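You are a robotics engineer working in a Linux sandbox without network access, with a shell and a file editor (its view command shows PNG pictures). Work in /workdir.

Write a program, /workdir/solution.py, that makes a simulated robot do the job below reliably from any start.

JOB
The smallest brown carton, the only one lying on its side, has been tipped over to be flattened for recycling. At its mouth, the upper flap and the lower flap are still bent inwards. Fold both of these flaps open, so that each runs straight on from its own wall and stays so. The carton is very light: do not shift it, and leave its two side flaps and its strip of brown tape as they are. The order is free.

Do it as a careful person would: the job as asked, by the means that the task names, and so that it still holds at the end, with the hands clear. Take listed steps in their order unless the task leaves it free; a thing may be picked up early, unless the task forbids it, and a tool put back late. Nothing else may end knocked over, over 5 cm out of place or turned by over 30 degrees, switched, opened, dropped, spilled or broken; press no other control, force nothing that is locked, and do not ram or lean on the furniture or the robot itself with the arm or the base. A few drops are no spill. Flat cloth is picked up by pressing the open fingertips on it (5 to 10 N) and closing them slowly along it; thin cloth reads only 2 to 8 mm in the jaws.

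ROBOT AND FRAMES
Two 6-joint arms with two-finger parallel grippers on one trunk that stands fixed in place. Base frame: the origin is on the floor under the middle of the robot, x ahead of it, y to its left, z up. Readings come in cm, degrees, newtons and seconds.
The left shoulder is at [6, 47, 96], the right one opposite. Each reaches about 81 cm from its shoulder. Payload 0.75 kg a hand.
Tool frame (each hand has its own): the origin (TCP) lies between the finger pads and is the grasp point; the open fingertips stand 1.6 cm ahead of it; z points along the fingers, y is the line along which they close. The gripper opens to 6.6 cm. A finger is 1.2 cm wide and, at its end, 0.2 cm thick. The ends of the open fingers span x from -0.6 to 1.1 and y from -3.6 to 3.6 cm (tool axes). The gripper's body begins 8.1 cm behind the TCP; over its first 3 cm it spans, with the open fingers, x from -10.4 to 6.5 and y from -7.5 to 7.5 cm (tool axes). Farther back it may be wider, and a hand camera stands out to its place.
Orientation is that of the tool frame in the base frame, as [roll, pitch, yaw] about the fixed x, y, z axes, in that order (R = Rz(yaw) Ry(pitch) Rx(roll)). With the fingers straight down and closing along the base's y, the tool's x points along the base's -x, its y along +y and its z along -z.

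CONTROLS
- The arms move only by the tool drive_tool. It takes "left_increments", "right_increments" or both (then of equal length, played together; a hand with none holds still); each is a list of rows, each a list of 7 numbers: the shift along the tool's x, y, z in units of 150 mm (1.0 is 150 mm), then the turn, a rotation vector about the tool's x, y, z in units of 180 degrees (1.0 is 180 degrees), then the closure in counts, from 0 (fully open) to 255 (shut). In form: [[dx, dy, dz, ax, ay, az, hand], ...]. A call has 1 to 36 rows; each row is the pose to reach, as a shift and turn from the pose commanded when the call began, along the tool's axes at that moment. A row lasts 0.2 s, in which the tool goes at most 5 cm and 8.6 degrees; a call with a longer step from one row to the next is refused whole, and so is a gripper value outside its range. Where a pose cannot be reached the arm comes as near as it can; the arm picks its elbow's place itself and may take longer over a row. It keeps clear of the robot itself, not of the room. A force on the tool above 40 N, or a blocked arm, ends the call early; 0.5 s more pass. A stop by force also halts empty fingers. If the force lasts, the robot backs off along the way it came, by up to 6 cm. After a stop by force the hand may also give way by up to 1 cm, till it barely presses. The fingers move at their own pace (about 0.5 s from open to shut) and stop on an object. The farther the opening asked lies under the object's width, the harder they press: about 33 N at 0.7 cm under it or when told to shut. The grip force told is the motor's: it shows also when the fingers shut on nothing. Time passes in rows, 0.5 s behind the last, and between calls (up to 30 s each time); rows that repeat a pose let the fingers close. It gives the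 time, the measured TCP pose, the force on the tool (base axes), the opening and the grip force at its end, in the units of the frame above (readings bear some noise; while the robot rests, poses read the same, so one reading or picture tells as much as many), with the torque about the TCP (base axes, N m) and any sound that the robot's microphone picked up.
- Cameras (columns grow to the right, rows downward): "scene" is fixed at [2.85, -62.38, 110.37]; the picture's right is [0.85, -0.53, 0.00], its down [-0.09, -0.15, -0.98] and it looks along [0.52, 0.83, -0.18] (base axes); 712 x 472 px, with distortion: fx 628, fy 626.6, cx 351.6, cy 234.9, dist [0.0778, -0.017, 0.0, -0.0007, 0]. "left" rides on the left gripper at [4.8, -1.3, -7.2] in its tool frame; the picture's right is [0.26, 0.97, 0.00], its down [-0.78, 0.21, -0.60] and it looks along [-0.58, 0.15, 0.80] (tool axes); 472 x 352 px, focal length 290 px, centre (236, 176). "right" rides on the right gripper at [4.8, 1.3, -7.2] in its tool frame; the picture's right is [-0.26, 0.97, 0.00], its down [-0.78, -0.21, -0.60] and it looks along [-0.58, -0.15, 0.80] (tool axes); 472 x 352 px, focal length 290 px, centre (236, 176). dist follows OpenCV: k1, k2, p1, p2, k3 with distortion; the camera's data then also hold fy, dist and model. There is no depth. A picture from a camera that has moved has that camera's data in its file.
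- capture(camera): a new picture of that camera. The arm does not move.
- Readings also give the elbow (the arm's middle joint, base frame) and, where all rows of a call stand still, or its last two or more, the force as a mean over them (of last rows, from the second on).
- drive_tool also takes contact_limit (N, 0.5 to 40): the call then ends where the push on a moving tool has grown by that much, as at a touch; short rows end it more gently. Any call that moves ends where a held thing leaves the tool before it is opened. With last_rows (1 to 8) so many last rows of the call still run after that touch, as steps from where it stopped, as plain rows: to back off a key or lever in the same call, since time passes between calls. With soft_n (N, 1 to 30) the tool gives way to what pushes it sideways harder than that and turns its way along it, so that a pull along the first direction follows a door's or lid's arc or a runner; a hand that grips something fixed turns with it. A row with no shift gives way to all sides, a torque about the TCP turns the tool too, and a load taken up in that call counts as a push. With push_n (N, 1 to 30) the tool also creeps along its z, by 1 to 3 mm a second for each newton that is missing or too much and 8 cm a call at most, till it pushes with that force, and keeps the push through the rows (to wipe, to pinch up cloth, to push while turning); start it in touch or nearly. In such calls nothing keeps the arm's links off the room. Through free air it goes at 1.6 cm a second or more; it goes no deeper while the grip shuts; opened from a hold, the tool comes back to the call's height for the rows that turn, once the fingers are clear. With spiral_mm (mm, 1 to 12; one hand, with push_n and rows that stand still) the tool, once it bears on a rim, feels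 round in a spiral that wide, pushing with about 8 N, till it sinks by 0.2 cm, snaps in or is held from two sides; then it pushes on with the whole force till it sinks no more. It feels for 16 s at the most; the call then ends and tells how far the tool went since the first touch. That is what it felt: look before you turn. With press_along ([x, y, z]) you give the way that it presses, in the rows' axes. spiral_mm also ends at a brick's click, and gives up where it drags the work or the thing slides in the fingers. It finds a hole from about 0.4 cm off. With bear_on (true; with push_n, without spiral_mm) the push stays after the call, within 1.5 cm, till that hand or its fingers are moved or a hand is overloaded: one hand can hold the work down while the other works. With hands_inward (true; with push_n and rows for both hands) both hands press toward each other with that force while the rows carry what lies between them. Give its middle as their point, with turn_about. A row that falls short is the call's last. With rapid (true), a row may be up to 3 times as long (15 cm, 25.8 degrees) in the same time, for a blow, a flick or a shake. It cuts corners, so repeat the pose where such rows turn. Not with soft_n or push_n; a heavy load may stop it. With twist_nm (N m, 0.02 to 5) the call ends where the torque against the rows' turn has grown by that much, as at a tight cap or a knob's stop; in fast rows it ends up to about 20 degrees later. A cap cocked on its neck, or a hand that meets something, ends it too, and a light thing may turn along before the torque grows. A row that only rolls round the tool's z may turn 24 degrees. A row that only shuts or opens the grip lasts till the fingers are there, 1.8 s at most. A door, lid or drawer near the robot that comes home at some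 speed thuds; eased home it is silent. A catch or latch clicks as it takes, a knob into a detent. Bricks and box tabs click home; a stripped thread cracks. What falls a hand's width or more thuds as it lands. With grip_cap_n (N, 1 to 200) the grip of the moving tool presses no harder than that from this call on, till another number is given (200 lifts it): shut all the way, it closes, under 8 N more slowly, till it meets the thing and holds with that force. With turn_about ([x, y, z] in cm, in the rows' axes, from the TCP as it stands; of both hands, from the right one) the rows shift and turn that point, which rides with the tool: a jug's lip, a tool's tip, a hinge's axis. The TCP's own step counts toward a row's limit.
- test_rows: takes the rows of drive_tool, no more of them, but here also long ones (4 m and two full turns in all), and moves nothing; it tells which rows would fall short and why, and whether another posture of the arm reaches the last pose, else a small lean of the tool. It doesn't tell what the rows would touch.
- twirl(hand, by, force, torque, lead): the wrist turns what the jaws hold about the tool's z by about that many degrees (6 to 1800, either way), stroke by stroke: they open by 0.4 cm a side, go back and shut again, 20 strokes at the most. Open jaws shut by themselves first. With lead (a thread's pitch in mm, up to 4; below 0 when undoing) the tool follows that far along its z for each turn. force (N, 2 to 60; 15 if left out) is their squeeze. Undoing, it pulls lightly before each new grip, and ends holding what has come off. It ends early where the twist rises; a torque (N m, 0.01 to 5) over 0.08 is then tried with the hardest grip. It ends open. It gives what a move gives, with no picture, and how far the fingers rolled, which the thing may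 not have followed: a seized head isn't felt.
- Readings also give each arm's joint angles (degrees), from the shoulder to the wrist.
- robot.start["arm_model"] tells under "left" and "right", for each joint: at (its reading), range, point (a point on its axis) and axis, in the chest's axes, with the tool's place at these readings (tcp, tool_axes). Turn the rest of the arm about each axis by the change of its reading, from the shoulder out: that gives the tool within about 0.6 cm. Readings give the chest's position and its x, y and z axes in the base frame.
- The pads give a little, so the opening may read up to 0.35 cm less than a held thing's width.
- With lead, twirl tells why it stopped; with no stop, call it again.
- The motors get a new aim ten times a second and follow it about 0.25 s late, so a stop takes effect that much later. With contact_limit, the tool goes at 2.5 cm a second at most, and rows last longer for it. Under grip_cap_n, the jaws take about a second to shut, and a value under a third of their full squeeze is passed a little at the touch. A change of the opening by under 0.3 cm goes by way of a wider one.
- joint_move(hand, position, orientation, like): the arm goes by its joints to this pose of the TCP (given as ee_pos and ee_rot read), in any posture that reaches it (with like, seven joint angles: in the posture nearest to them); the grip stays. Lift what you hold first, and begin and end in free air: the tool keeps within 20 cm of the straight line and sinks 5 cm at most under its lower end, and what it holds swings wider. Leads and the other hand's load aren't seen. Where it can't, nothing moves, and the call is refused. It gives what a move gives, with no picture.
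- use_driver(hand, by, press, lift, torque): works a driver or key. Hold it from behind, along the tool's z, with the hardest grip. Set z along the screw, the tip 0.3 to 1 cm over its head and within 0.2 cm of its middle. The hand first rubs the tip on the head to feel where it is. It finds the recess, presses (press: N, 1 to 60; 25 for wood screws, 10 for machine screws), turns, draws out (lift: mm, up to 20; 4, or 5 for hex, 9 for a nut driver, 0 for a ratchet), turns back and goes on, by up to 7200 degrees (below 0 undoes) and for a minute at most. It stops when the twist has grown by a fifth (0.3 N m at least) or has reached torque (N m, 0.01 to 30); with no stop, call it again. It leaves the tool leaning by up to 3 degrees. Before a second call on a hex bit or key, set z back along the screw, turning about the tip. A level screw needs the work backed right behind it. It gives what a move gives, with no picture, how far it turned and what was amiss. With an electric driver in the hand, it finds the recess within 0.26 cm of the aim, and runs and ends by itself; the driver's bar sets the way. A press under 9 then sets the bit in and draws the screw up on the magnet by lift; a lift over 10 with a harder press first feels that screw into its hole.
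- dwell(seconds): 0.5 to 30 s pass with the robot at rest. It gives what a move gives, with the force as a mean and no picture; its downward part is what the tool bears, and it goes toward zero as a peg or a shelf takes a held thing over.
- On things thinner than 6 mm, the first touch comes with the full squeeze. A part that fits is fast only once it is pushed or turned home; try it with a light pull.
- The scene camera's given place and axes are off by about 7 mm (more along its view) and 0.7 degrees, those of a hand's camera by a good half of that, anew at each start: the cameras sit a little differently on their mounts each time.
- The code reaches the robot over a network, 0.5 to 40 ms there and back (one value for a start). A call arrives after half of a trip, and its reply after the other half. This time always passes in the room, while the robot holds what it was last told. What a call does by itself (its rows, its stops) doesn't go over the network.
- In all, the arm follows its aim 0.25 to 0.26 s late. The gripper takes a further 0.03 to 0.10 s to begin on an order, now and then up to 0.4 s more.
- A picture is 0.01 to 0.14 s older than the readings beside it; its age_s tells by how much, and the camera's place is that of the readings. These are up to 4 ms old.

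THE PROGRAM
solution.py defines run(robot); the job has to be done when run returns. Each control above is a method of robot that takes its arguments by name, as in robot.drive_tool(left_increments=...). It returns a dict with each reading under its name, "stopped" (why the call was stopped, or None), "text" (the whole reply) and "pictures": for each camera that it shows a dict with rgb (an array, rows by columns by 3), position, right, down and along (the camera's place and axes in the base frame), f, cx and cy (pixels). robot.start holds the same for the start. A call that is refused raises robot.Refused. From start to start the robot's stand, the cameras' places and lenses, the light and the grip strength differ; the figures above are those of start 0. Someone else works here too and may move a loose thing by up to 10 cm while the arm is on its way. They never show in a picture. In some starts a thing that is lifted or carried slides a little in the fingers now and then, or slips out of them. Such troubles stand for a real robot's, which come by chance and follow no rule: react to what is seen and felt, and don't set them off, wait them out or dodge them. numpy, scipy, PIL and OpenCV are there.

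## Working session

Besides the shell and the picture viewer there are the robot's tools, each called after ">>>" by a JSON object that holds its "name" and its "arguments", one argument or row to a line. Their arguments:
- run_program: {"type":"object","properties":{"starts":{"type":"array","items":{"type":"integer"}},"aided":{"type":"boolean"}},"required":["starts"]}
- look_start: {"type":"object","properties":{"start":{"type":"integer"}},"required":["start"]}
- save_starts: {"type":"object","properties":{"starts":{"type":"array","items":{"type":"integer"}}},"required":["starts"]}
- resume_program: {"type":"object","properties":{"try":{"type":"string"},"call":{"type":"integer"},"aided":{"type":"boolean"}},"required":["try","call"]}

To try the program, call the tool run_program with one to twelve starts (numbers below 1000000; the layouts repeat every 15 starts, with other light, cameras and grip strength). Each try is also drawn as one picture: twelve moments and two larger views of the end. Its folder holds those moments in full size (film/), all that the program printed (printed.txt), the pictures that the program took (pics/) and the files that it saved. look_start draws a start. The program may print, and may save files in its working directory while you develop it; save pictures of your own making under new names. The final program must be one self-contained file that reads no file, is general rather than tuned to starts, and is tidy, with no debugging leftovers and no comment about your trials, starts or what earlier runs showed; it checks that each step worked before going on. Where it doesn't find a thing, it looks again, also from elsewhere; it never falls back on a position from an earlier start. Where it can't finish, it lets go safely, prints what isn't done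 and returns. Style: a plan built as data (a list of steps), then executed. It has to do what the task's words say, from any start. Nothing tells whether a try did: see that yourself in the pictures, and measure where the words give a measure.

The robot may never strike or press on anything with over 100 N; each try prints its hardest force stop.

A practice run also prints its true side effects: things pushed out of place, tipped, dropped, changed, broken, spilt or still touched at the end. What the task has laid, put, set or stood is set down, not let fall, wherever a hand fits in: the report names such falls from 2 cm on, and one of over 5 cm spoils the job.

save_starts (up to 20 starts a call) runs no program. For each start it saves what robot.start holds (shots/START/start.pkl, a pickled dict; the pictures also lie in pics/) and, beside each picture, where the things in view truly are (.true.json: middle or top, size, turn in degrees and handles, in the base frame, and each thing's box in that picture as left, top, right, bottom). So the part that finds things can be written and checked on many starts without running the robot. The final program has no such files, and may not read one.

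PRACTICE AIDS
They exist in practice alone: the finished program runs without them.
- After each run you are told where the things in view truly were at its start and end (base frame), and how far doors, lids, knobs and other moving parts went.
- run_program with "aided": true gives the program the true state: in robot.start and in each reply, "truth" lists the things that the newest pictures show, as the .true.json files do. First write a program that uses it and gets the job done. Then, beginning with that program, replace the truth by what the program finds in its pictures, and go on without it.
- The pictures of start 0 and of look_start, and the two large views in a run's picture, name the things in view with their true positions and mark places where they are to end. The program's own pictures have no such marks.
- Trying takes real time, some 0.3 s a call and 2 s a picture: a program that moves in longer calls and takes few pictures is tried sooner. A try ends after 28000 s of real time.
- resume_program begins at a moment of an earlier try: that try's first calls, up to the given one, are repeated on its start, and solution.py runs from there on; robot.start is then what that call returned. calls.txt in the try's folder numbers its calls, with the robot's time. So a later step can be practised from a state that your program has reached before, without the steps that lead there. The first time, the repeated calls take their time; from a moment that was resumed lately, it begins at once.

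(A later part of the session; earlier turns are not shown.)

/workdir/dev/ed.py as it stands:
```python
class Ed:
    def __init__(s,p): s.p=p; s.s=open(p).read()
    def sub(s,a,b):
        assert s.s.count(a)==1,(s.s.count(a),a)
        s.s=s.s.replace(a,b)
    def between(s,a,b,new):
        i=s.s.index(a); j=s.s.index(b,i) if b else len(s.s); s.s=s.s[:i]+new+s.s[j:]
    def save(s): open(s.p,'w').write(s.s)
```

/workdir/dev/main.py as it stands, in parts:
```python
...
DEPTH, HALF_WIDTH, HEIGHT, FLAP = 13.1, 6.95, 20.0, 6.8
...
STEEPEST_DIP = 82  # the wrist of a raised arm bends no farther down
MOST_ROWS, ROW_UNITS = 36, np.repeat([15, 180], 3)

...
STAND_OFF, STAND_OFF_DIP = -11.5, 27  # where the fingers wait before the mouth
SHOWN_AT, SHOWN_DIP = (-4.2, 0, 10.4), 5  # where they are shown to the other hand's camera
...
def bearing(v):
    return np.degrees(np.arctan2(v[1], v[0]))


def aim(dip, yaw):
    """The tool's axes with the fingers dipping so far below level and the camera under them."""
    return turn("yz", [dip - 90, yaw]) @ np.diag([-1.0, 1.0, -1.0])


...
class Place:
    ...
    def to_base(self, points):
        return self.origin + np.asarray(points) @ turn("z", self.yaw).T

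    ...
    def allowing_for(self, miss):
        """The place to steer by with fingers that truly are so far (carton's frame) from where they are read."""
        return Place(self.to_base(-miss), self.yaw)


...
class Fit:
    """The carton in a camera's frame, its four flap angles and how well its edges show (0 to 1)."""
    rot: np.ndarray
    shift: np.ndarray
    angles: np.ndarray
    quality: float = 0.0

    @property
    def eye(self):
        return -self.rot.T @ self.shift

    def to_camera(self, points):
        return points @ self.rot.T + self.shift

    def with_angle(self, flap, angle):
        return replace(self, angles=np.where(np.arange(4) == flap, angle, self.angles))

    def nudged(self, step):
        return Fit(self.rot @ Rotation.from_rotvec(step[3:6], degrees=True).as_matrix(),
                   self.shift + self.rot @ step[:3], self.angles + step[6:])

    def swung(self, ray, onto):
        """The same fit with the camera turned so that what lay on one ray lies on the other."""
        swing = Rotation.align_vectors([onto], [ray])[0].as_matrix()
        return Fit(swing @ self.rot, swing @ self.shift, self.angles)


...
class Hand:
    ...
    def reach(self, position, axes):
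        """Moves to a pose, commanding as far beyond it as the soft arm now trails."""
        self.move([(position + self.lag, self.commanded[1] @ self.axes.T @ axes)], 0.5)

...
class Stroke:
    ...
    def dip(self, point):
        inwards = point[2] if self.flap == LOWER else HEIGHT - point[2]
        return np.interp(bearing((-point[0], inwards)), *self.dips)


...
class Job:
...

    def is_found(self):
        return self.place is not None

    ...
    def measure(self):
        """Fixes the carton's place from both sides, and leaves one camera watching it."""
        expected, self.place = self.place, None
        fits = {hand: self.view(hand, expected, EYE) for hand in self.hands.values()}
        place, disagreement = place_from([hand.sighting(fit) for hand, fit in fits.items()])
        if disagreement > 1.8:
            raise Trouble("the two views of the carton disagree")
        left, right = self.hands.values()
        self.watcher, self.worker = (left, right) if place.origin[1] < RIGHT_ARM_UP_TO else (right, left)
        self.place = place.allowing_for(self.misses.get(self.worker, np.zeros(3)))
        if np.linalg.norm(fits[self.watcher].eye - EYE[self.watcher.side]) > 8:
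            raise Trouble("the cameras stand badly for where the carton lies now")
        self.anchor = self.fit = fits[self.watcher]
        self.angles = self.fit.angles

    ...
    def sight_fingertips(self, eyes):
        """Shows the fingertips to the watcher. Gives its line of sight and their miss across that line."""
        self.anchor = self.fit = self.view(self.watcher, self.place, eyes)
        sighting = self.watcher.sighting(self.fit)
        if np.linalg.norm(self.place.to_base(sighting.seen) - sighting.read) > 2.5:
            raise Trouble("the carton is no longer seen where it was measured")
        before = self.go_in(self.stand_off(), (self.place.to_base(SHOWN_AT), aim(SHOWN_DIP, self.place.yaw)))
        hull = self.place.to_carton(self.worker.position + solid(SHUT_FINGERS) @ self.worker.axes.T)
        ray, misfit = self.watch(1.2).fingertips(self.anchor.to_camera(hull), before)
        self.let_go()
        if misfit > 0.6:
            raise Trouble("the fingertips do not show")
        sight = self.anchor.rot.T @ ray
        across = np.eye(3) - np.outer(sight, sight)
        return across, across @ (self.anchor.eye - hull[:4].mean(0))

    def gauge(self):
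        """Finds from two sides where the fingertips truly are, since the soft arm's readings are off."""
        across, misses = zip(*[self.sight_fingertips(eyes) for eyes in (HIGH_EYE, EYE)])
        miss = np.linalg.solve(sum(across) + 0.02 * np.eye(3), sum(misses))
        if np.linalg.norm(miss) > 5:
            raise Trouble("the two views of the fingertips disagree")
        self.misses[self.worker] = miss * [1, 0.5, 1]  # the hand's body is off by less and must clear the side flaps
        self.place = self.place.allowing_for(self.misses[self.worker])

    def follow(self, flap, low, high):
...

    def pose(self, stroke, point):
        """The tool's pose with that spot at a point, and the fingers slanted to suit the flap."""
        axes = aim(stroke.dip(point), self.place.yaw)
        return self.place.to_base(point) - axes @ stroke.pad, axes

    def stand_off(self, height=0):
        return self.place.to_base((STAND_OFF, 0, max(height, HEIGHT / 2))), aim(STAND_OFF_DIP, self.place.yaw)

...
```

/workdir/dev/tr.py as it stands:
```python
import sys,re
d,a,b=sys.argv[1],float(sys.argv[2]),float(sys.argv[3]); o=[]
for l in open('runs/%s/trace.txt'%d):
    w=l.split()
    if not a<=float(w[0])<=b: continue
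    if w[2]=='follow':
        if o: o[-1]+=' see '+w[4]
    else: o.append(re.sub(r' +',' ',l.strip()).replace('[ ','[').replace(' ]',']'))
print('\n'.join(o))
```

>>> {"name": "run_program", "arguments": {
  "starts": [0,1,2,4,5],
  "aided": true
}}

```text
start 0: the program ran to its end; ended at 166 s after 232 calls; force stops 0; side effects: none; picture: runs/025_start0/film.png
truly, at the start (base frame, cm): small carton top front flap middle [50.8, -4.7, 74.5], turned to 43.2 degrees (shut 90.0, open 0.0); small carton top back flap middle [51.3, -4.7, 89.1], turned to 56.5 degrees (shut 90.0, open 0.0); small carton top left flap middle [49.7, 3.0, 82.0], turned to -12.7 degrees (shut 90.0, open 0.0); small carton end panel middle [59.5, -4.8, 92.0], turned to 0.0 degrees (shut 0.0, open 88.0); small carton tape middle [60.7, -4.8, 92.6], turned -91.0 degrees; small carton far side panel middle [59.7, 2.1, 82.1], turned to -0.0 degrees (shut 0.0, open 88.0); small carton top right flap middle [49.5, -12.7, 82.0], turned to -19.6 degrees (shut 90.0, open 0.0); small carton tape length middle [64.1, -4.9, 92.2], turned to 23.3 degrees (shut 0.0, open 165.0); small carton side panel middle [59.4, -11.7, 82.1], turned to -0.0 degrees (shut 0.0, open 88.0); small carton bottom left flap middle [66.3, -1.4, 82.1], turned to 90.0 degrees (shut 90.0, open 0.0); small carton middle [59.6, -4.8, 72.2], turned -91.0 degrees; small carton bottom front flap middle [65.9, -4.9, 75.6], turned to 90.2 degrees (shut 90.0, open 0.0)
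truly, at the end (base frame, cm): small carton top front flap middle [49.9, -4.7, 72.5], turned to 6.7 degrees (shut 90.0, open 0.0); small carton top back flap middle [49.9, -4.7, 91.8], turned to 2.0 degrees (shut 90.0, open 0.0); small carton top right flap middle [49.6, -12.8, 82.0], turned to -19.6 degrees (shut 90.0, open 0.0); small carton top left flap middle [49.7, 2.9, 82.0], turned to -12.7 degrees (shut 90.0, open 0.0); small carton side panel middle [59.5, -11.7, 82.1], turned to 0.0 degrees (shut 0.0, open 88.0); small carton end panel middle [59.6, -4.8, 92.0], turned to 0.0 degrees (shut 0.0, open 88.0); small carton tape middle [60.8, -4.9, 92.6], turned -90.0 degrees; small carton far side panel middle [59.7, 2.1, 82.1], turned to -0.0 degrees (shut 0.0, open 88.0); small carton tape length middle [64.2, -4.9, 92.2], turned to 23.0 degrees (shut 0.0, open 165.0); small carton bottom back flap middle [65.9, -4.9, 88.6], turned to 89.8 degrees (shut 90.0, open 0.0); small carton middle [59.7, -4.8, 72.2], turned -91.0 degrees; small carton bottom left flap middle [66.3, -1.4, 82.1], turned to 90.0 degrees (shut 90.0, open 0.0)
truly, parts that move: small carton top front flap turns from 90 (shut) to 0 (open) degrees: 43.2 at the start, 0.1 to 43.2 on the way, 6.7 at the end; small carton top back flap turns from 90 (shut) to 0 (open) degrees: 56.5 at the start, -30.5 to 56.7 on the way, 2 at the end; small carton top left flap turns from 90 (shut) to 0 (open) degrees: -12.7 at the start, -12.7 to -12.7 on the way, -12.7 at the end; small carton end panel turns from 0 (shut) to 88 (open) degrees: 0 at the start, 0 to 0 on the way, 0 at the end; small carton far side panel turns from 0 (shut) to 88 (open) degrees: -0 at the start, -0 to -0 on the way, -0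 at the end; small carton top right flap turns from 90 (shut) to 0 (open) degrees: -19.6 at the start, -19.6 to -19.6 on the way, -19.6 at the end; small carton tape length turns from 0 (shut) to 165 (open) degrees: 23.3 at the start, 23 to 23.3 on the way, 23 at the end; small carton side panel turns from 0 (shut) to 88 (open) degrees: -0 at the start, -0 to -0 on the way, 0 at the end
inject for 0
measure t 16.1 [-0.44  0.83  0.22] 0.4
gauge t 40.3 miss [-1.22  0.58  0.45] [0.08, 0.03] [56.5 43.2] [0. 0. 0.]
fold_lower t 60.3 seen [56.  8.] true [ 56.6   6.7 -12.7 -19.6] shift [0. 0. 0.] tip 0.0
moved at 63.6
fold_upper t 65.1 seen [56.  8.] true [ 56.6   6.7 -12.7 -19.6] shift [ 1. -7.  0.] tip 7.1
Could not fold the upper flap open: the right hand does not reach that far.
measure t 74.4 [ 0.49  0.29 -0.07] 0.8
fold_lower t 95.7 seen [57. 10.] true [ 56.7   6.7 -12.7 -19.6] shift [ 1. -7.  0.] tip 7.1
fold_upper t 121.3 seen [11. 10.] true [  9.2   8.5 -12.7 -19.6] shift [ 1.  -7.1  0. ] tip 7.3
fold_upper t 140.8 seen [ 1. 10.] true [  0.5   9.3 -12.7 -19.6] shift [ 1.1 -7.1  0. ] tip 7.3
fold_lower t 159.1 seen [1. 9.] true [  2.    6.7 -12.7 -19.6] shift [ 1.1 -7.1  0. ] tip 7.2
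inspect t 166.1 seen [1. 9.] true [  2.    6.7 -12.7 -19.6] shift [ 1.1 -7.1  0. ] tip 7.2
Done: the upper flap is 1 and the lower flap 9 degrees off straight.

start 1: the program ran to its end; ended at 185 s after 144 calls; force stops 0; side effects: none; picture: runs/025_start1/film.png
truly, at the start (base frame, cm): small carton top front flap middle [45.8, -4.6, 74.5], turned to 43.2 degrees (shut 90.0, open 0.0); small carton top back flap middle [46.3, -4.7, 89.1], turned to 56.5 degrees (shut 90.0, open 0.0); small carton top right flap middle [44.5, -12.7, 82.0], turned to -19.6 degrees (shut 90.0, open 0.0); small carton end panel middle [54.5, -4.8, 92.0], turned to 0.0 degrees (shut 0.0, open 88.0); small carton tape middle [55.7, -4.8, 92.6], turned -91.0 degrees; small carton top left flap middle [44.7, 3.0, 82.0], turned to -12.7 degrees (shut 90.0, open 0.0); small carton tape length middle [59.1, -4.9, 92.2], turned to 23.3 degrees (shut 0.0, open 165.0); small carton side panel middle [54.4, -11.7, 82.1], turned to -0.0 degrees (shut 0.0, open 88.0); small carton far side panel middle [54.7, 2.1, 82.1], turned to -0.0 degrees (shut 0.0, open 88.0); small carton middle [54.6, -4.8, 72.2], turned -91.0 degrees; small carton bottom front flap middle [60.9, -4.9, 75.6], turned to 90.2 degrees (shut 90.0, open 0.0)
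truly, at the end (base frame, cm): small carton top front flap middle [45.0, -4.6, 73.1], turned to 16.2 degrees (shut 90.0, open 0.0); small carton top back flap middle [46.3, -4.7, 89.1], turned to 56.6 degrees (shut 90.0, open 0.0); small carton top left flap middle [44.7, 3.0, 82.0], turned to -12.7 degrees (shut 90.0, open 0.0); small carton top right flap middle [44.5, -12.7, 82.0], turned to -19.6 degrees (shut 90.0, open 0.0); small carton far side panel middle [54.7, 2.1, 82.1], turned to -0.0 degrees (shut 0.0, open 88.0); small carton side panel middle [54.4, -11.7, 82.1], turned to 0.0 degrees (shut 0.0, open 88.0); small carton middle [54.6, -4.8, 72.2], turned -91.0 degrees; small carton end panel middle [54.5, -4.8, 92.0], turned to 0.0 degrees (shut 0.0, open 88.0); small carton tape middle [55.7, -4.8, 92.6], turned -91.0 degrees; small carton bottom front flap middle [60.9, -4.9, 75.6], turned to 90.2 degrees (shut 90.0, open 0.0); small carton tape length middle [59.1, -4.9, 92.2], turned to 23.3 degrees (shut 0.0, open 165.0)
truly, parts that move: small carton top front flap turns from 90 (shut) to 0 (open) degrees: 43.2 at the start, 16.2 to 43.2 on the way, 16.2 at the end; small carton top back flap turns from 90 (shut) to 0 (open) degrees: 56.5 at the start, 56.5 to 56.6 on the way, 56.6 at the end; small carton top right flap turns from 90 (shut) to 0 (open) degrees: -19.6 at the start, -19.6 to -19.6 on the way, -19.6 at the end; small carton end panel turns from 0 (shut) to 88 (open) degrees: 0 at the start, 0 to 0 on the way, 0 at the end; small carton top left flap turns from 90 (shut) to 0 (open) degrees: -12.7 at the start, -12.7 to -12.7 on the way, -12.7 at the end; small carton tape length turns from 0 (shut) to 165 (open) degrees: 23.3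 at the start, 23.3 to 23.3 on the way, 23.3 at the end; small carton side panel turns from 0 (shut) to 88 (open) degrees: -0 at the start, -0 to -0 on the way, 0 at the end; small carton far side panel turns from 0 (shut) to 88 (open) degrees: -0 at the start, -0 to -0 on the way, -0 at the end
inject for 1
measure t 15.4 [ 0.09 -0.46 -0.54] -1.3
moved at 19.3
gauge t 22.1 miss None None [56.5 43.2] [3. 8. 0.]
Could not gauge the fingertips: the carton is no longer seen where it was measured.
measure t 31.3 [ 0.29 -0.36 -0.38] -1.5
gauge t 55.9 miss [-1.4  -0.58 -0.55] [0.07, 0.08] [56.5 43.2] [3. 8. 0.]
fold_lower t 65.6 seen [57. 42.] true [ 56.6  32.7 -12.7 -19.6] shift [3. 8. 0.] tip 8.5
Could not fold the lower flap open: the left hand does not reach that far.
measure t 75.7 [1.23 0.23 0.01] -1.5
fold_lower t 87.2 seen [57. 26.] true [ 56.6  25.  -12.7 -19.6] shift [3. 8. 0.] tip 8.5
Could not fold the lower flap open: the left hand does not reach that far.
measure t 97.2 [1.27 0.31 0.03] -1.7
fold_lower t 109.4 seen [56. 20.] true [ 56.6  18.4 -12.7 -19.6] shift [3. 8. 0.] tip 8.5
Could not fold the lower flap open: the left hand does not reach that far.
measure t 119.4 [1.25 0.34 0.04] -1.7
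fold_lower t 130.6 seen [56. 17.] true [ 56.6  16.2 -12.7 -19.6] shift [3. 8. 0.] tip 8.5
Could not fold the lower flap open: the left hand does not reach that far.
measure t 140.6 [1.23 0.35 0.05] -1.5
fold_upper t 148.8 seen [56. 18.] true [ 56.6  16.2 -12.7 -19.6] shift [3. 8. 0.] tip 8.5
Could not fold the upper flap open: the left hand does not reach that far.
measure t 158.3 [1.31 0.27 0.04] -1.5
fold_upper t 166.1 seen [56. 17.] true [ 56.6  16.2 -12.7 -19.6] shift [3. 8. 0.] tip 8.5
Could not fold the upper flap open: the left hand does not reach that far.
measure t 175.1 [1.22 0.41 0.06] -1.7
fold_upper t 182.6 seen [57. 17.] true [ 56.6  16.2 -12.7 -19.6] shift [3. 8. 0.] tip 8.5
Could not fold the upper flap open: the left hand does not reach that far.
Not done: measure where the carton lies; fold the lower flap open; fold the upper flap open; smooth the lower flap down again; inspect the flaps with the hands clear.

start 2: the program ran to its end; ended at 132 s after 183 calls; force stops 0; side effects: none; picture: runs/025_start2/film.png
truly, at the start (base frame, cm): small carton top front flap middle [45.8, 0.4, 74.5], turned to 43.2 degrees (shut 90.0, open 0.0); small carton top back flap middle [46.3, 0.3, 89.1], turned to 56.5 degrees (shut 90.0, open 0.0); small carton top left flap middle [44.7, 8.0, 82.0], turned to -12.7 degrees (shut 90.0, open 0.0); small carton end panel middle [54.5, 0.2, 92.0], turned to 0.0 degrees (shut 0.0, open 88.0); small carton tape middle [55.7, 0.2, 92.6], turned -91.0 degrees; small carton far side panel middle [54.7, 7.1, 82.1], turned to -0.0 degrees (shut 0.0, open 88.0); small carton top right flap middle [44.5, -7.7, 82.0], turned to -19.6 degrees (shut 90.0, open 0.0); small carton tape length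 middle [59.1, 0.1, 92.2], turned to 23.3 degrees (shut 0.0, open 165.0); small carton side panel middle [54.4, -6.7, 82.1], turned to -0.0 degrees (shut 0.0, open 88.0); small carton middle [54.6, 0.2, 72.2], turned -91.0 degrees; small carton bottom front flap middle [60.9, 0.1, 75.6], turned to 90.2 degrees (shut 90.0, open 0.0)
truly, at the end (base frame, cm): small carton top front flap middle [44.9, 0.4, 72.5], turned to 6.7 degrees (shut 90.0, open 0.0); small carton top back flap middle [44.9, 0.4, 92.2], turned to -4.8 degrees (shut 90.0, open 0.0); small carton top left flap middle [44.8, 8.0, 82.0], turned to -12.7 degrees (shut 90.0, open 0.0); small carton top right flap middle [44.6, -7.7, 82.0], turned to -19.6 degrees (shut 90.0, open 0.0); small carton far side panel middle [54.7, 7.1, 82.1], turned to -0.0 degrees (shut 0.0, open 88.0); small carton side panel middle [54.5, -6.7, 82.1], turned to 0.0 degrees (shut 0.0, open 88.0); small carton end panel middle [54.6, 0.2, 92.0], turned to 0.0 degrees (shut 0.0, open 88.0); small carton tape middle [55.8, 0.2, 92.6], turned -91.0 degrees; small carton tape length middle [59.2, 0.1, 92.2], turned to 23.1 degrees (shut 0.0, open 165.0); small carton bottom back flap middle [60.9, 0.1, 88.6], turned to 89.8 degrees (shut 90.0, open 0.0); small carton bottom left flap middle [61.3, 3.6, 82.1], turned to 90.0 degrees (shut 90.0, open 0.0); small carton middle [54.6, 0.2, 72.2], turned -91.0 degrees
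truly, parts that move: small carton top front flap turns from 90 (shut) to 0 (open) degrees: 43.2 at the start, 0.1 to 43.2 on the way, 6.7 at the end; small carton top back flap turns from 90 (shut) to 0 (open) degrees: 56.5 at the start, -36.5 to 56.6 on the way, -4.8 at the end; small carton top left flap turns from 90 (shut) to 0 (open) degrees: -12.7 at the start, -12.7 to -12.7 on the way, -12.7 at the end; small carton end panel turns from 0 (shut) to 88 (open) degrees: 0 at the start, 0 to 0 on the way, 0 at the end; small carton far side panel turns from 0 (shut) to 88 (open) degrees: -0 at the start, -0 to -0 on the way, -0 at the end; small carton top right flap turns from 90 (shut) to 0 (open) degrees: -19.6 at the start, -19.6 to -19.6 on the way, -19.6 at the end; small carton tape length turns from 0 (shut) to 165 (open) degrees: 23.3 at the start, 23.1 to 23.3 on the way, 23.1 at the end; small carton side panel turns from 0 (shut) to 88 (open) degrees: -0 at the start, -0 to -0 on the way, 0 at the end
inject for 2
measure t 16.2 [-0.77 -0.96 -0.15] -3.2
gauge t 41.1 miss [-0.01  0.47 -0.05] [0.06, 0.03] [56.5 43.2] [0. 0. 0.]
fold_lower t 61.8 seen [55.  8.] true [ 56.6   6.7 -12.7 -19.6] shift [0. 0. 0.] tip 0.0
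fold_upper t 88.0 seen [11.  8.] true [  8.5   8.3 -12.7 -19.6] shift [0.1 0.  0. ] tip 0.6
fold_upper t 109.4 seen [-2.  8.] true [ -6.1   9.2 -12.7 -19.6] shift [0.1 0.  0. ] tip 0.2
fold_lower t 125.0 seen [-2.  7.] true [ -4.8   6.7 -12.7 -19.6] shift [0.1 0.  0. ] tip 0.1
inspect t 132.1 seen [-2.  7.] true [ -4.8   6.7 -12.7 -19.6] shift [0.1 0.  0. ] tip 0.1
Done: the upper flap is -2 and the lower flap 7 degrees off straight.

start 4: the program ran to its end; ended at 70 s after 46 calls; force stops 0; side effects: none; picture: runs/025_start4/film.png
truly, at the start (base frame, cm): small carton top front flap middle [45.8, -4.7, 74.5], turned to 43.2 degrees (shut 90.0, open 0.0); small carton top back flap middle [46.3, -4.7, 89.1], turned to 56.5 degrees (shut 90.0, open 0.0); small carton top left flap middle [44.7, 3.0, 82.0], turned to -12.7 degrees (shut 90.0, open 0.0); small carton end panel middle [54.5, -4.8, 92.0], turned to 0.0 degrees (shut 0.0, open 88.0); small carton tape middle [55.7, -4.8, 92.6], turned -91.0 degrees; small carton far side panel middle [54.7, 2.1, 82.1], turned to -0.0 degrees (shut 0.0, open 88.0); small carton tape length middle [59.1, -4.9, 92.2], turned to 23.3 degrees (shut 0.0, open 165.0); small carton top right flap middle [44.5, -12.7, 82.0], turned to -19.6 degrees (shut 90.0, open 0.0); small carton side panel middle [54.4, -11.7, 82.1], turned to -0.0 degrees (shut 0.0, open 88.0); small carton middle [54.6, -4.8, 72.2], turned -91.0 degrees; small carton bottom front flap middle [60.9, -4.9, 75.6], turned to 90.2 degrees (shut 90.0, open 0.0)
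truly, at the end (base frame, cm): small carton top front flap middle [45.8, -4.7, 74.5], turned to 43.2 degrees (shut 90.0, open 0.0); small carton top back flap middle [46.3, -4.7, 89.1], turned to 56.5 degrees (shut 90.0, open 0.0); small carton top left flap middle [44.7, 3.0, 82.0], turned to -12.7 degrees (shut 90.0, open 0.0); small carton top right flap middle [44.5, -12.7, 82.0], turned to -19.6 degrees (shut 90.0, open 0.0); small carton side panel middle [54.4, -11.7, 82.1], turned to -0.0 degrees (shut 0.0, open 88.0); small carton far side panel middle [54.7, 2.1, 82.1], turned to -0.0 degrees (shut 0.0, open 88.0); small carton middle [54.6, -4.8, 72.2], turned -91.0 degrees; small carton end panel middle [54.5, -4.8, 92.0], turned to 0.0 degrees (shut 0.0, open 88.0); small carton tape middle [55.7, -4.8, 92.6], turned -91.0 degrees; small carton bottom front flap middle [60.9, -4.9, 75.6], turned to 90.2 degrees (shut 90.0, open 0.0); small carton bottom left flap middle [61.3, -1.4, 82.1], turned to 90.0 degrees (shut 90.0, open 0.0); small carton tape length middle [59.1, -4.9, 92.2], turned to 23.3 degrees (shut 0.0, open 165.0)
truly, parts that move: small carton top front flap turns from 90 (shut) to 0 (open) degrees: 43.2 at the start, 43.2 to 43.2 on the way, 43.2 at the end; small carton top back flap turns from 90 (shut) to 0 (open) degrees: 56.5 at the start, 56.5 to 56.5 on the way, 56.5 at the end; small carton top left flap turns from 90 (shut) to 0 (open) degrees: -12.7 at the start, -12.7 to -12.7 on the way, -12.7 at the end; small carton end panel turns from 0 (shut) to 88 (open) degrees: 0 at the start, 0 to 0 on the way, 0 at the end; small carton far side panel turns from 0 (shut) to 88 (open) degrees: -0 at the start, -0 to -0 on the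 way, -0 at the end; small carton tape length turns from 0 (shut) to 165 (open) degrees: 23.3 at the start, 23.3 to 23.3 on the way, 23.3 at the end; small carton top right flap turns from 90 (shut) to 0 (open) degrees: -19.6 at the start, -19.6 to -19.6 on the way, -19.6 at the end; small carton side panel turns from 0 (shut) to 88 (open) degrees: -0 at the start, -0 to -0 on the way, -0 at the end
inject for 4
survey 1 0.83
survey 2 0.82
survey 3 0.64
survey 4 0.69
survey 5 None
survey 6 0.69
survey 7 0.82
survey 8 0.8
measure t 45.7 [-0.13 -0.08 -0.2 ] 0.0
gauge t 70.4 miss [-1.52  0.2  -0.39] [0.07, 0.07] [56.5 43.2] [0. 0. 0.]
Done: the upper flap is 56 and the lower flap 42 degrees off straight.

start 5: the program ran to its end; ended at 162 s after 204 calls; force stops 0; side effects: none; picture: runs/025_start5/film.png
truly, at the start (base frame, cm): small carton top front flap middle [45.8, 0.3, 74.5], turned to 43.2 degrees (shut 90.0, open 0.0); small carton top back flap middle [46.3, 0.3, 89.1], turned to 56.5 degrees (shut 90.0, open 0.0); small carton top right flap middle [44.5, -7.7, 82.0], turned to -19.6 degrees (shut 90.0, open 0.0); small carton end panel middle [54.5, 0.2, 92.0], turned to 0.0 degrees (shut 0.0, open 88.0); small carton tape middle [55.7, 0.2, 92.6], turned -91.0 degrees; small carton top left flap middle [44.7, 8.0, 82.0], turned to -12.7 degrees (shut 90.0, open 0.0); small carton side panel middle [54.4, -6.7, 82.1], turned to -0.0 degrees (shut 0.0, open 88.0); small carton tape length middle [59.1, 0.1, 92.2], turned to 23.3 degrees (shut 0.0, open 165.0); small carton far side panel middle [54.7, 7.1, 82.1], turned to -0.0 degrees (shut 0.0, open 88.0); small carton middle [54.6, 0.2, 72.2], turned -91.0 degrees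; small carton bottom front flap middle [60.9, 0.1, 75.6], turned to 90.2 degrees (shut 90.0, open 0.0)
truly, at the end (base frame, cm): small carton top front flap middle [45.0, 0.3, 72.5], turned to 6.7 degrees (shut 90.0, open 0.0); small carton top back flap middle [44.9, 0.3, 91.9], turned to 0.2 degrees (shut 90.0, open 0.0); small carton top right flap middle [44.6, -7.7, 82.0], turned to -19.6 degrees (shut 90.0, open 0.0); small carton top left flap middle [44.7, 8.0, 82.0], turned to -12.7 degrees (shut 90.0, open 0.0); small carton side panel middle [54.5, -6.7, 82.1], turned to 0.0 degrees (shut 0.0, open 88.0); small carton far side panel middle [54.7, 7.1, 82.1], turned to -0.0 degrees (shut 0.0, open 88.0); small carton end panel middle [54.6, 0.2, 92.0], turned to 0.0 degrees (shut 0.0, open 88.0); small carton tape middle [55.8, 0.2, 92.6], turned -91.0 degrees; small carton tape length middle [59.2, 0.1, 92.2], turned to 23.1 degrees (shut 0.0, open 165.0); small carton bottom back flap middle [60.9, 0.1, 88.6], turned to 89.8 degrees (shut 90.0, open 0.0); small carton bottom right flap middle [61.2, -3.4, 82.1], turned to 90.0 degrees (shut 90.0, open 0.0); small carton bottom left flap middle [61.4, 3.6, 82.1], turned to 90.0 degrees (shut 90.0, open 0.0); small carton middle [54.7, 0.2, 72.2], turned -91.0 degrees
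truly, parts that move: small carton top front flap turns from 90 (shut) to 0 (open) degrees: 43.2 at the start, 0.2 to 43.2 on the way, 6.7 at the end; small carton top back flap turns from 90 (shut) to 0 (open) degrees: 56.5 at the start, -32.4 to 56.6 on the way, 0.2 at the end; small carton top right flap turns from 90 (shut) to 0 (open) degrees: -19.6 at the start, -19.6 to -19.6 on the way, -19.6 at the end; small carton end panel turns from 0 (shut) to 88 (open) degrees: 0 at the start, 0 to 0 on the way, 0 at the end; small carton top left flap turns from 90 (shut) to 0 (open) degrees: -12.7 at the start, -12.7 to -12.7 on the way, -12.7 at the end; small carton side panel turns from 0 (shut) to 88 (open) degrees: -0 at the start, -0 to -0 on the way, 0 at the end; small carton tape length turns from 0 (shut) to 165 (open) degrees: 23.3 at the start, 23.1 to 23.3 on the way, 23.1 at the end; small carton far side panel turns from 0 (shut) to 88 (open) degrees: -0 at the start, -0 to -0 on the way, -0 at the end
inject for 5
measure t 16.4 [ 0.12  0.13 -0.76] -0.7
moved at 41.0
gauge t 42.7 miss [-0.04 -0.41 -0.79] [0.04, 0.05] [56.5 43.2] [1.5 1.5 0. ]
fold_lower t 43.9 seen [56. 46.] true [ 56.5  43.2 -12.7 -19.6] shift [1.5 1.5 0. ] tip 2.1
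Could not fold the lower flap open: the carton is no longer seen where it was measured.
measure t 51.3 [0.11 0.49 0.11] -0.6
fold_lower t 76.8 seen [56.  8.] true [ 56.6   6.7 -12.7 -19.6] shift [1.5 1.5 0. ] tip 2.1
fold_upper t 103.0 seen [11.  8.] true [  9.3   8.5 -12.7 -19.6] shift [1.6 1.5 0. ] tip 2.5
fold_upper t 124.4 seen [0. 8.] true [ -1.2   9.1 -12.7 -19.6] shift [1.6 1.5 0. ] tip 2.3
fold_lower t 125.9 seen [0. 9.] true [ -1.2   9.1 -12.7 -19.6] shift [1.6 1.5 0. ] tip 2.2
Could not smooth the lower flap down again: the carton is no longer seen where it was measured.
measure t 133.0 [0.16 0.48 0.3 ] -1.0
fold_lower t 154.5 seen [0. 9.] true [  0.2   6.7 -12.7 -19.6] shift [1.6 1.5 0. ] tip 2.2
inspect t 161.6 seen [0. 9.] true [  0.2   6.7 -12.7 -19.6] shift [1.6 1.5 0. ] tip 2.2
Done: the upper flap is 0 and the lower flap 9 degrees off straight.
```

```bash
cd /workdir; python3 - <<'E'
import pickle,numpy as np
for r in ('025_start0','025_start1'):
    L=pickle.load(open(f'runs/{r}/log.pkl','rb')); seen=set()
    for x in L:
        for k in x:
            if 'reach' in k and str(x[k]) not in seen:
                seen.add(str(x[k])); print(r,x['time'],k,x[k])
m=L[0]['arm_model']['right']
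print(m if not isinstance(m,dict) else {k:v for k,v in m.items()})
E
python3 dev/tr.py 025_start0 60 66; python3 dev/tr.py 025_start1 56 66; grep -n -i reach runs/025_start0/calls.txt runs/025_start1/calls.txt | cut -c1-300 | head -5
```

```text
025_start0 69.1 right hand out of reach, approached as far as the arm can row 5 (row 5: joint 2 at its end (1 is at the shoulder); short by 1.3 cm and 0.0 degrees)
025_start1 22.1 left hand out of reach, approached as far as the arm can row 6 (row 6: the arm is stretched; short by 1.6 cm and 0.0 degrees)
025_start1 72.2 left hand out of reach, approached as far as the arm can row 1 (row 1: joint 2 at its end (1 is at the shoulder); short by 0.5 cm and 0.0 degrees)
025_start1 93.6 left hand out of reach, approached as far as the arm can row 1 (row 1: joint 2 at its end (1 is at the shoulder); short by 0.5 cm and 1.0 degrees)
025_start1 137.1 left hand out of reach, approached as far as the arm can row 1 (row 1: joint 2 at its end (1 is at the shoulder); short by 0.4 cm and 0.0 degrees)
025_start1 154.2 left hand out of reach, approached as far as the arm can row 9 (row 9: joint 2 at its end (1 is at the shoulder); short by 0.4 cm and 1.0 degrees)
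025_start1 171.5 left hand out of reach, approached as far as the arm can row 9 (row 9: joint 2 at its end (1 is at the shoulder); short by 0.6 cm and 2.0 degrees)
{'at': [51.01, 12.13, 0.0, 80.58, 0.03, 87.96, 50.88], 'range': [[-175.0, 175.0], [-104.0, 70.0], [0.0, 0.0], [2.0, 178.0], [-175.0, 175.0], [-105.0, 126.0], [-175.0, 175.0]], 'point': [[6.0, -47.0, -4.8], [6.0, -47.0, 0.0], [6.0, -47.0, 0.0], [13.63, -37.57, 28.08], [26.2, -22.05, 27.13], [32.48, -14.28, 26.66], [32.4, -14.38, 16.18]], 'axis': [[0.0, 0.0, 1.0], [-0.7773, 0.6292, 0.0], [0.0, 0.0, 0.0], [-0.7773, 0.6292, 0.0], [0.6285, 0.7764, -0.0474], [-0.7772, 0.6292, 0.0006], [-0.0079, -0.0089, -0.9999]], 'slides': [False, False, False, False, False, False, False], 'tcp': [32.33, -14.46, 6.68], 'tool_axes': [[-1.0, -0.0014, 0.0071], [-0.0015, 1.0, -0.0088], [-0.0071, -0.0089, -0.9999]]}
60.3 27 r [-10.7 -0.1 8.3] lag [-0.1 0.2 1.5] [56.6 6.7] [0. 0. 0.] see 8
60.3 28 fold_lower t 60.3 seen [56. 8.] true [56.6 6.7 -12.7 -19.6] shift [0. 0. 0.] tip 0.0
61.0 28 r [-10.8 -0. 9.] lag [-0. 0.2 1.4] [56.6 6.7] [0. 0. 0.]
65.1 29 r [-1.8 4.7 11.] lag [0. 0. 0.] [56.6 6.7] [1. -7. 0.]
65.1 29 fold_upper t 65.1 seen [56. 8.] true [56.6 6.7 -12.7 -19.6] shift [1. -7. 0.] tip 7.1
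56.9 13 l [-10. 0.8 10.9] lag [0.2 -0.3 2.2] [56.5 43.2] [3. 8. 0.]
60.0 14 l [-0.1 0.5 8.] lag [0.3 -0.2 0.] [56.5 43.2] [3. 8. 0.]
61.0 15 l [-0. 0.3 7.4] lag [0.2 -0.3 -0.1] [56.5 43.2] [3. 8. 0.]
61.9 16 l [-0. 0.2 6.8] lag [0. -0.2 -0.2] [56.5 43.2] [3. 8. 0.]
62.9 17 l [-0.2 0.2 6.1] lag [-0.1 -0.3 -0.2] [56.5 43.2] [3. 8. 0.]
63.9 18 l [-0.7 -0. 5.7] lag [-0.2 0. -0.4] [56.5 40.3] [3. 8. 0.]
64.8 19 l [-1.1 0.3 5.] lag [-0.1 -0.1 -0.4] [56.6 33.2] [3. 8. 0.]
65.6 20 l [-1.2 0.4 4.9] lag [0. 0. 0.] [56.6 32.7] [3. 8. 0.]
65.6 20 fold_lower t 65.6 seen [57. 42.] true [56.6 32.7 -12.7 -19.6] shift [3. 8. 0.] tip 8.5
```

```bash
cd /workdir; python3 - <<'E'
import pickle,numpy as np
np.set_printoptions(precision=0,suppress=True,linewidth=200)
for r in ('024_start8','025_start5','024_start12','024_start3','025_start2'):
    L=pickle.load(open(f'runs/{r}/log.pkl','rb'))
    for h in ('right','left'):
        J=np.array([x[h+'_joint angles'] for x in L]); print(r,h,J.min(0),J.max(0))
L=pickle.load(open(f'runs/024_start8/log.pkl','rb'))
for x in L[4:52:2]: print(x['time'],np.array(x['right_ee_pos']),np.array(x['right_joint angles']),np.array(x['right_elbow']))
E
```

```text
024_start8 right [  48.  -11.    0.   64. -109.   52.    1.] [ 76.  68.   0. 122.  -0.  80. 135.]
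024_start8 left [ 46. -16.   0.  70.  -4.  52.  -7.] [ 56.  17.   0. 128.   2.  85.  26.]
025_start5 right [  48.  -13.    0.   64. -110.   52.    1.] [ 76.  68.   0. 125.  -1.  80. 136.]
025_start5 left [ 46. -14.   0.  71.  -4.  52.  -7.] [ 56.  17.   0. 125.   2.  84.  26.]
024_start12 right [  42.  -18.    0.   82. -116.   53.   -8.] [ 73.  60.   0. 130.   3.  78. 146.]
024_start12 left [50. -8.  0. 54. -4. 52.  0.] [ 60.  28.   0. 120.   0.  90.  31.]
024_start3 right [  40.  -15.    0.   73. -116.   52.  -10.] [ 67.  64.   0. 127.   3.  76. 142.]
024_start3 left [47. -8.  0. 36. -4. 54. -9.] [ 56.  37.   0. 116.   3.  99.  25.]
025_start2 right [ 48. -12.   0.  70.  -5.  53.   2.] [ 59.  17.   0. 124.  -1.  85.  32.]
025_start2 left [  46.  -12.    0.   70. -113.   53.  -10.] [ 75.  66.   0. 124.   3.  78. 139.]
21.0 [ 26. -20.  96.] [ 53. -11.   0. 122.  -1.  52.   4.] [  6. -47. 127.]
28.6 [44.  0. 83.] [  69.   62.    0.   72. -100.   72.  134.] [ 16. -20. 105.]
36.1 [37.  0. 80.] [ 74.  52.   0.  80. -78.  62. 124.] [ 13. -21. 110.]
40.4 [37.  0. 80.] [ 74.  52.   0.  80. -77.  62. 124.] [ 13. -21. 110.]
44.5 [46.  1. 80.] [ 66.  60.   0.  66. -84.  59. 120.] [ 18. -20. 106.]
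46.5 [46.  1. 79.] [ 66.  62.   0.  66. -85.  59. 122.] [ 18. -20. 105.]
48.8 [45.  2. 78.] [ 67.  64.   0.  65. -85.  59. 123.] [ 18. -20. 104.]
51.0 [45.  1. 76.] [ 67.  65.   0.  65. -86.  60. 125.] [ 18. -20. 104.]
52.7 [44.  1. 76.] [ 68.  66.   0.  65. -86.  60. 126.] [ 17. -19. 103.]
54.3 [44.  1. 75.] [ 68.  66.   0.  65. -86.  60. 126.] [ 17. -19. 103.]
56.0 [44.  1. 74.] [ 68.  68.   0.  65. -87.  60. 128.] [ 17. -19. 102.]
57.6 [44.  1. 74.] [ 68.  68.   0.  64. -86.  60. 127.] [ 17. -19. 102.]
62.3 [36.  1. 81.] [ 76.  52.   0.  78. -76.  63. 122.] [ 13. -21. 110.]
67.0 [45.  1. 83.] [  68.   68.    0.   65. -109.   78.  135.] [ 17. -19. 102.]
69.0 [46.  1. 83.] [  68.   68.    0.   64. -108.   78.  135.] [ 17. -19. 102.]
71.0 [45.  1. 85.] [  68.   66.    0.   66. -108.   78.  135.] [ 17. -19. 103.]
73.1 [45.  1. 86.] [  69.   64.    0.   68. -108.   78.  134.] [ 17. -20. 104.]
75.1 [44.  1. 87.] [  70.   62.    0.   70. -107.   79.  134.] [ 16. -20. 105.]
77.2 [43.  1. 88.] [  71.   59.    0.   72. -106.   80.  133.] [ 16. -20. 106.]
79.4 [42.  1. 90.] [  72.   54.    0.   75. -102.   77.  131.] [ 15. -20. 109.]
81.4 [41.  1. 91.] [ 72.  50.   0.  76. -95.  73. 126.] [ 14. -22. 111.]
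83.5 [41.  1. 93.] [ 72.  46.   0.  76. -89.  69. 120.] [ 14. -23. 113.]
85.5 [41.  1. 94.] [ 72.  43.   0.  76. -84.  67. 116.] [ 14. -23. 114.]
89.9 [36.  1. 87.] [ 76.  46.   0.  79. -73.  65. 116.] [ 12. -22. 113.]
```

```bash
cd /workdir; python3 - <<'E'
import sys; sys.path.insert(0,'dev')
from ed import Ed
e=Ed('dev/main.py')
e.sub("""MOST_ROWS, ROW_UNITS""","""SHOULDER = {"left": (6, 47), "right": (6, -47)}
HAND_LENGTH, WRIST_REACH = 20, 49.5  # from wrist to TCP; how far out from its shoulder a low wrist gets with ease
MOST_ROWS, ROW_UNITS""")
e.sub("""        self.misses[self.worker] = miss * [1, 0.5, 1]  # the hand's body is off by less and must clear the side flaps
        self.place = self.place.allowing_for(self.misses[self.worker])
""","""        self.misses[self.worker] = miss
        self.place = self.place.allowing_for(miss)
""")
e.sub("""    def is_found(self):""","""    @property
    def miss(self):
        return self.misses.get(self.worker, np.zeros(3))

    def is_found(self):""")
e.sub("place.allowing_for(self.misses.get(self.worker, np.zeros(3)))","place.allowing_for(self.miss)")
e.sub("aim(SHOWN_DIP, self.place.yaw)","self.facing(SHOWN_DIP)")
e.sub("aim(stroke.dip(point), self.place.yaw)","self.facing(stroke.dip(point))")
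e.sub("aim(STAND_OFF_DIP, self.place.yaw)","self.facing(STAND_OFF_DIP)")
e.sub("""    def pose(self, stroke, point):
        \"\"\"The tool's pose with that spot at a point, and the fingers slanted to suit the flap.\"\"\"
""","""    def facing(self, dip):
        \"\"\"The worker's axes at the mouth, turned to undo the fingers' sideways miss and to keep the wrist in reach.\"\"\"
        shoulder = SHOULDER[self.worker.side]
        wrist = self.place.to_base((-FLAP / 2 - HAND_LENGTH, self.miss[1], 0))
        too_far = np.clip(np.linalg.norm(wrist[:2] - shoulder) - WRIST_REACH, 0, 6)
        return aim(dip, self.place.yaw - bearing((HAND_LENGTH, self.miss[1] + 1.2 * np.sign(shoulder[1]) * too_far)))

    def pose(self, stroke, point):
        \"\"\"The tool's pose with the stroke's spot at a point, and the fingers dipping to suit the flap.\"\"\"
""")
e.save()
E
cat dev/main.py dev/wrap.py > solution.py
cat > dev/jm.py <<'E'
import pickle,numpy as np,sys,glob
np.set_printoptions(precision=0,suppress=True,linewidth=200)
for r in sorted(glob.glob('runs/%s_*'%sys.argv[1])):
    L=pickle.load(open(f'{r}/log.pkl','rb'))
    J=np.array([x['right_joint angles'] for x in L]); print(r,J.min(0),J.max(0))
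E
```

```text
(no output)
```

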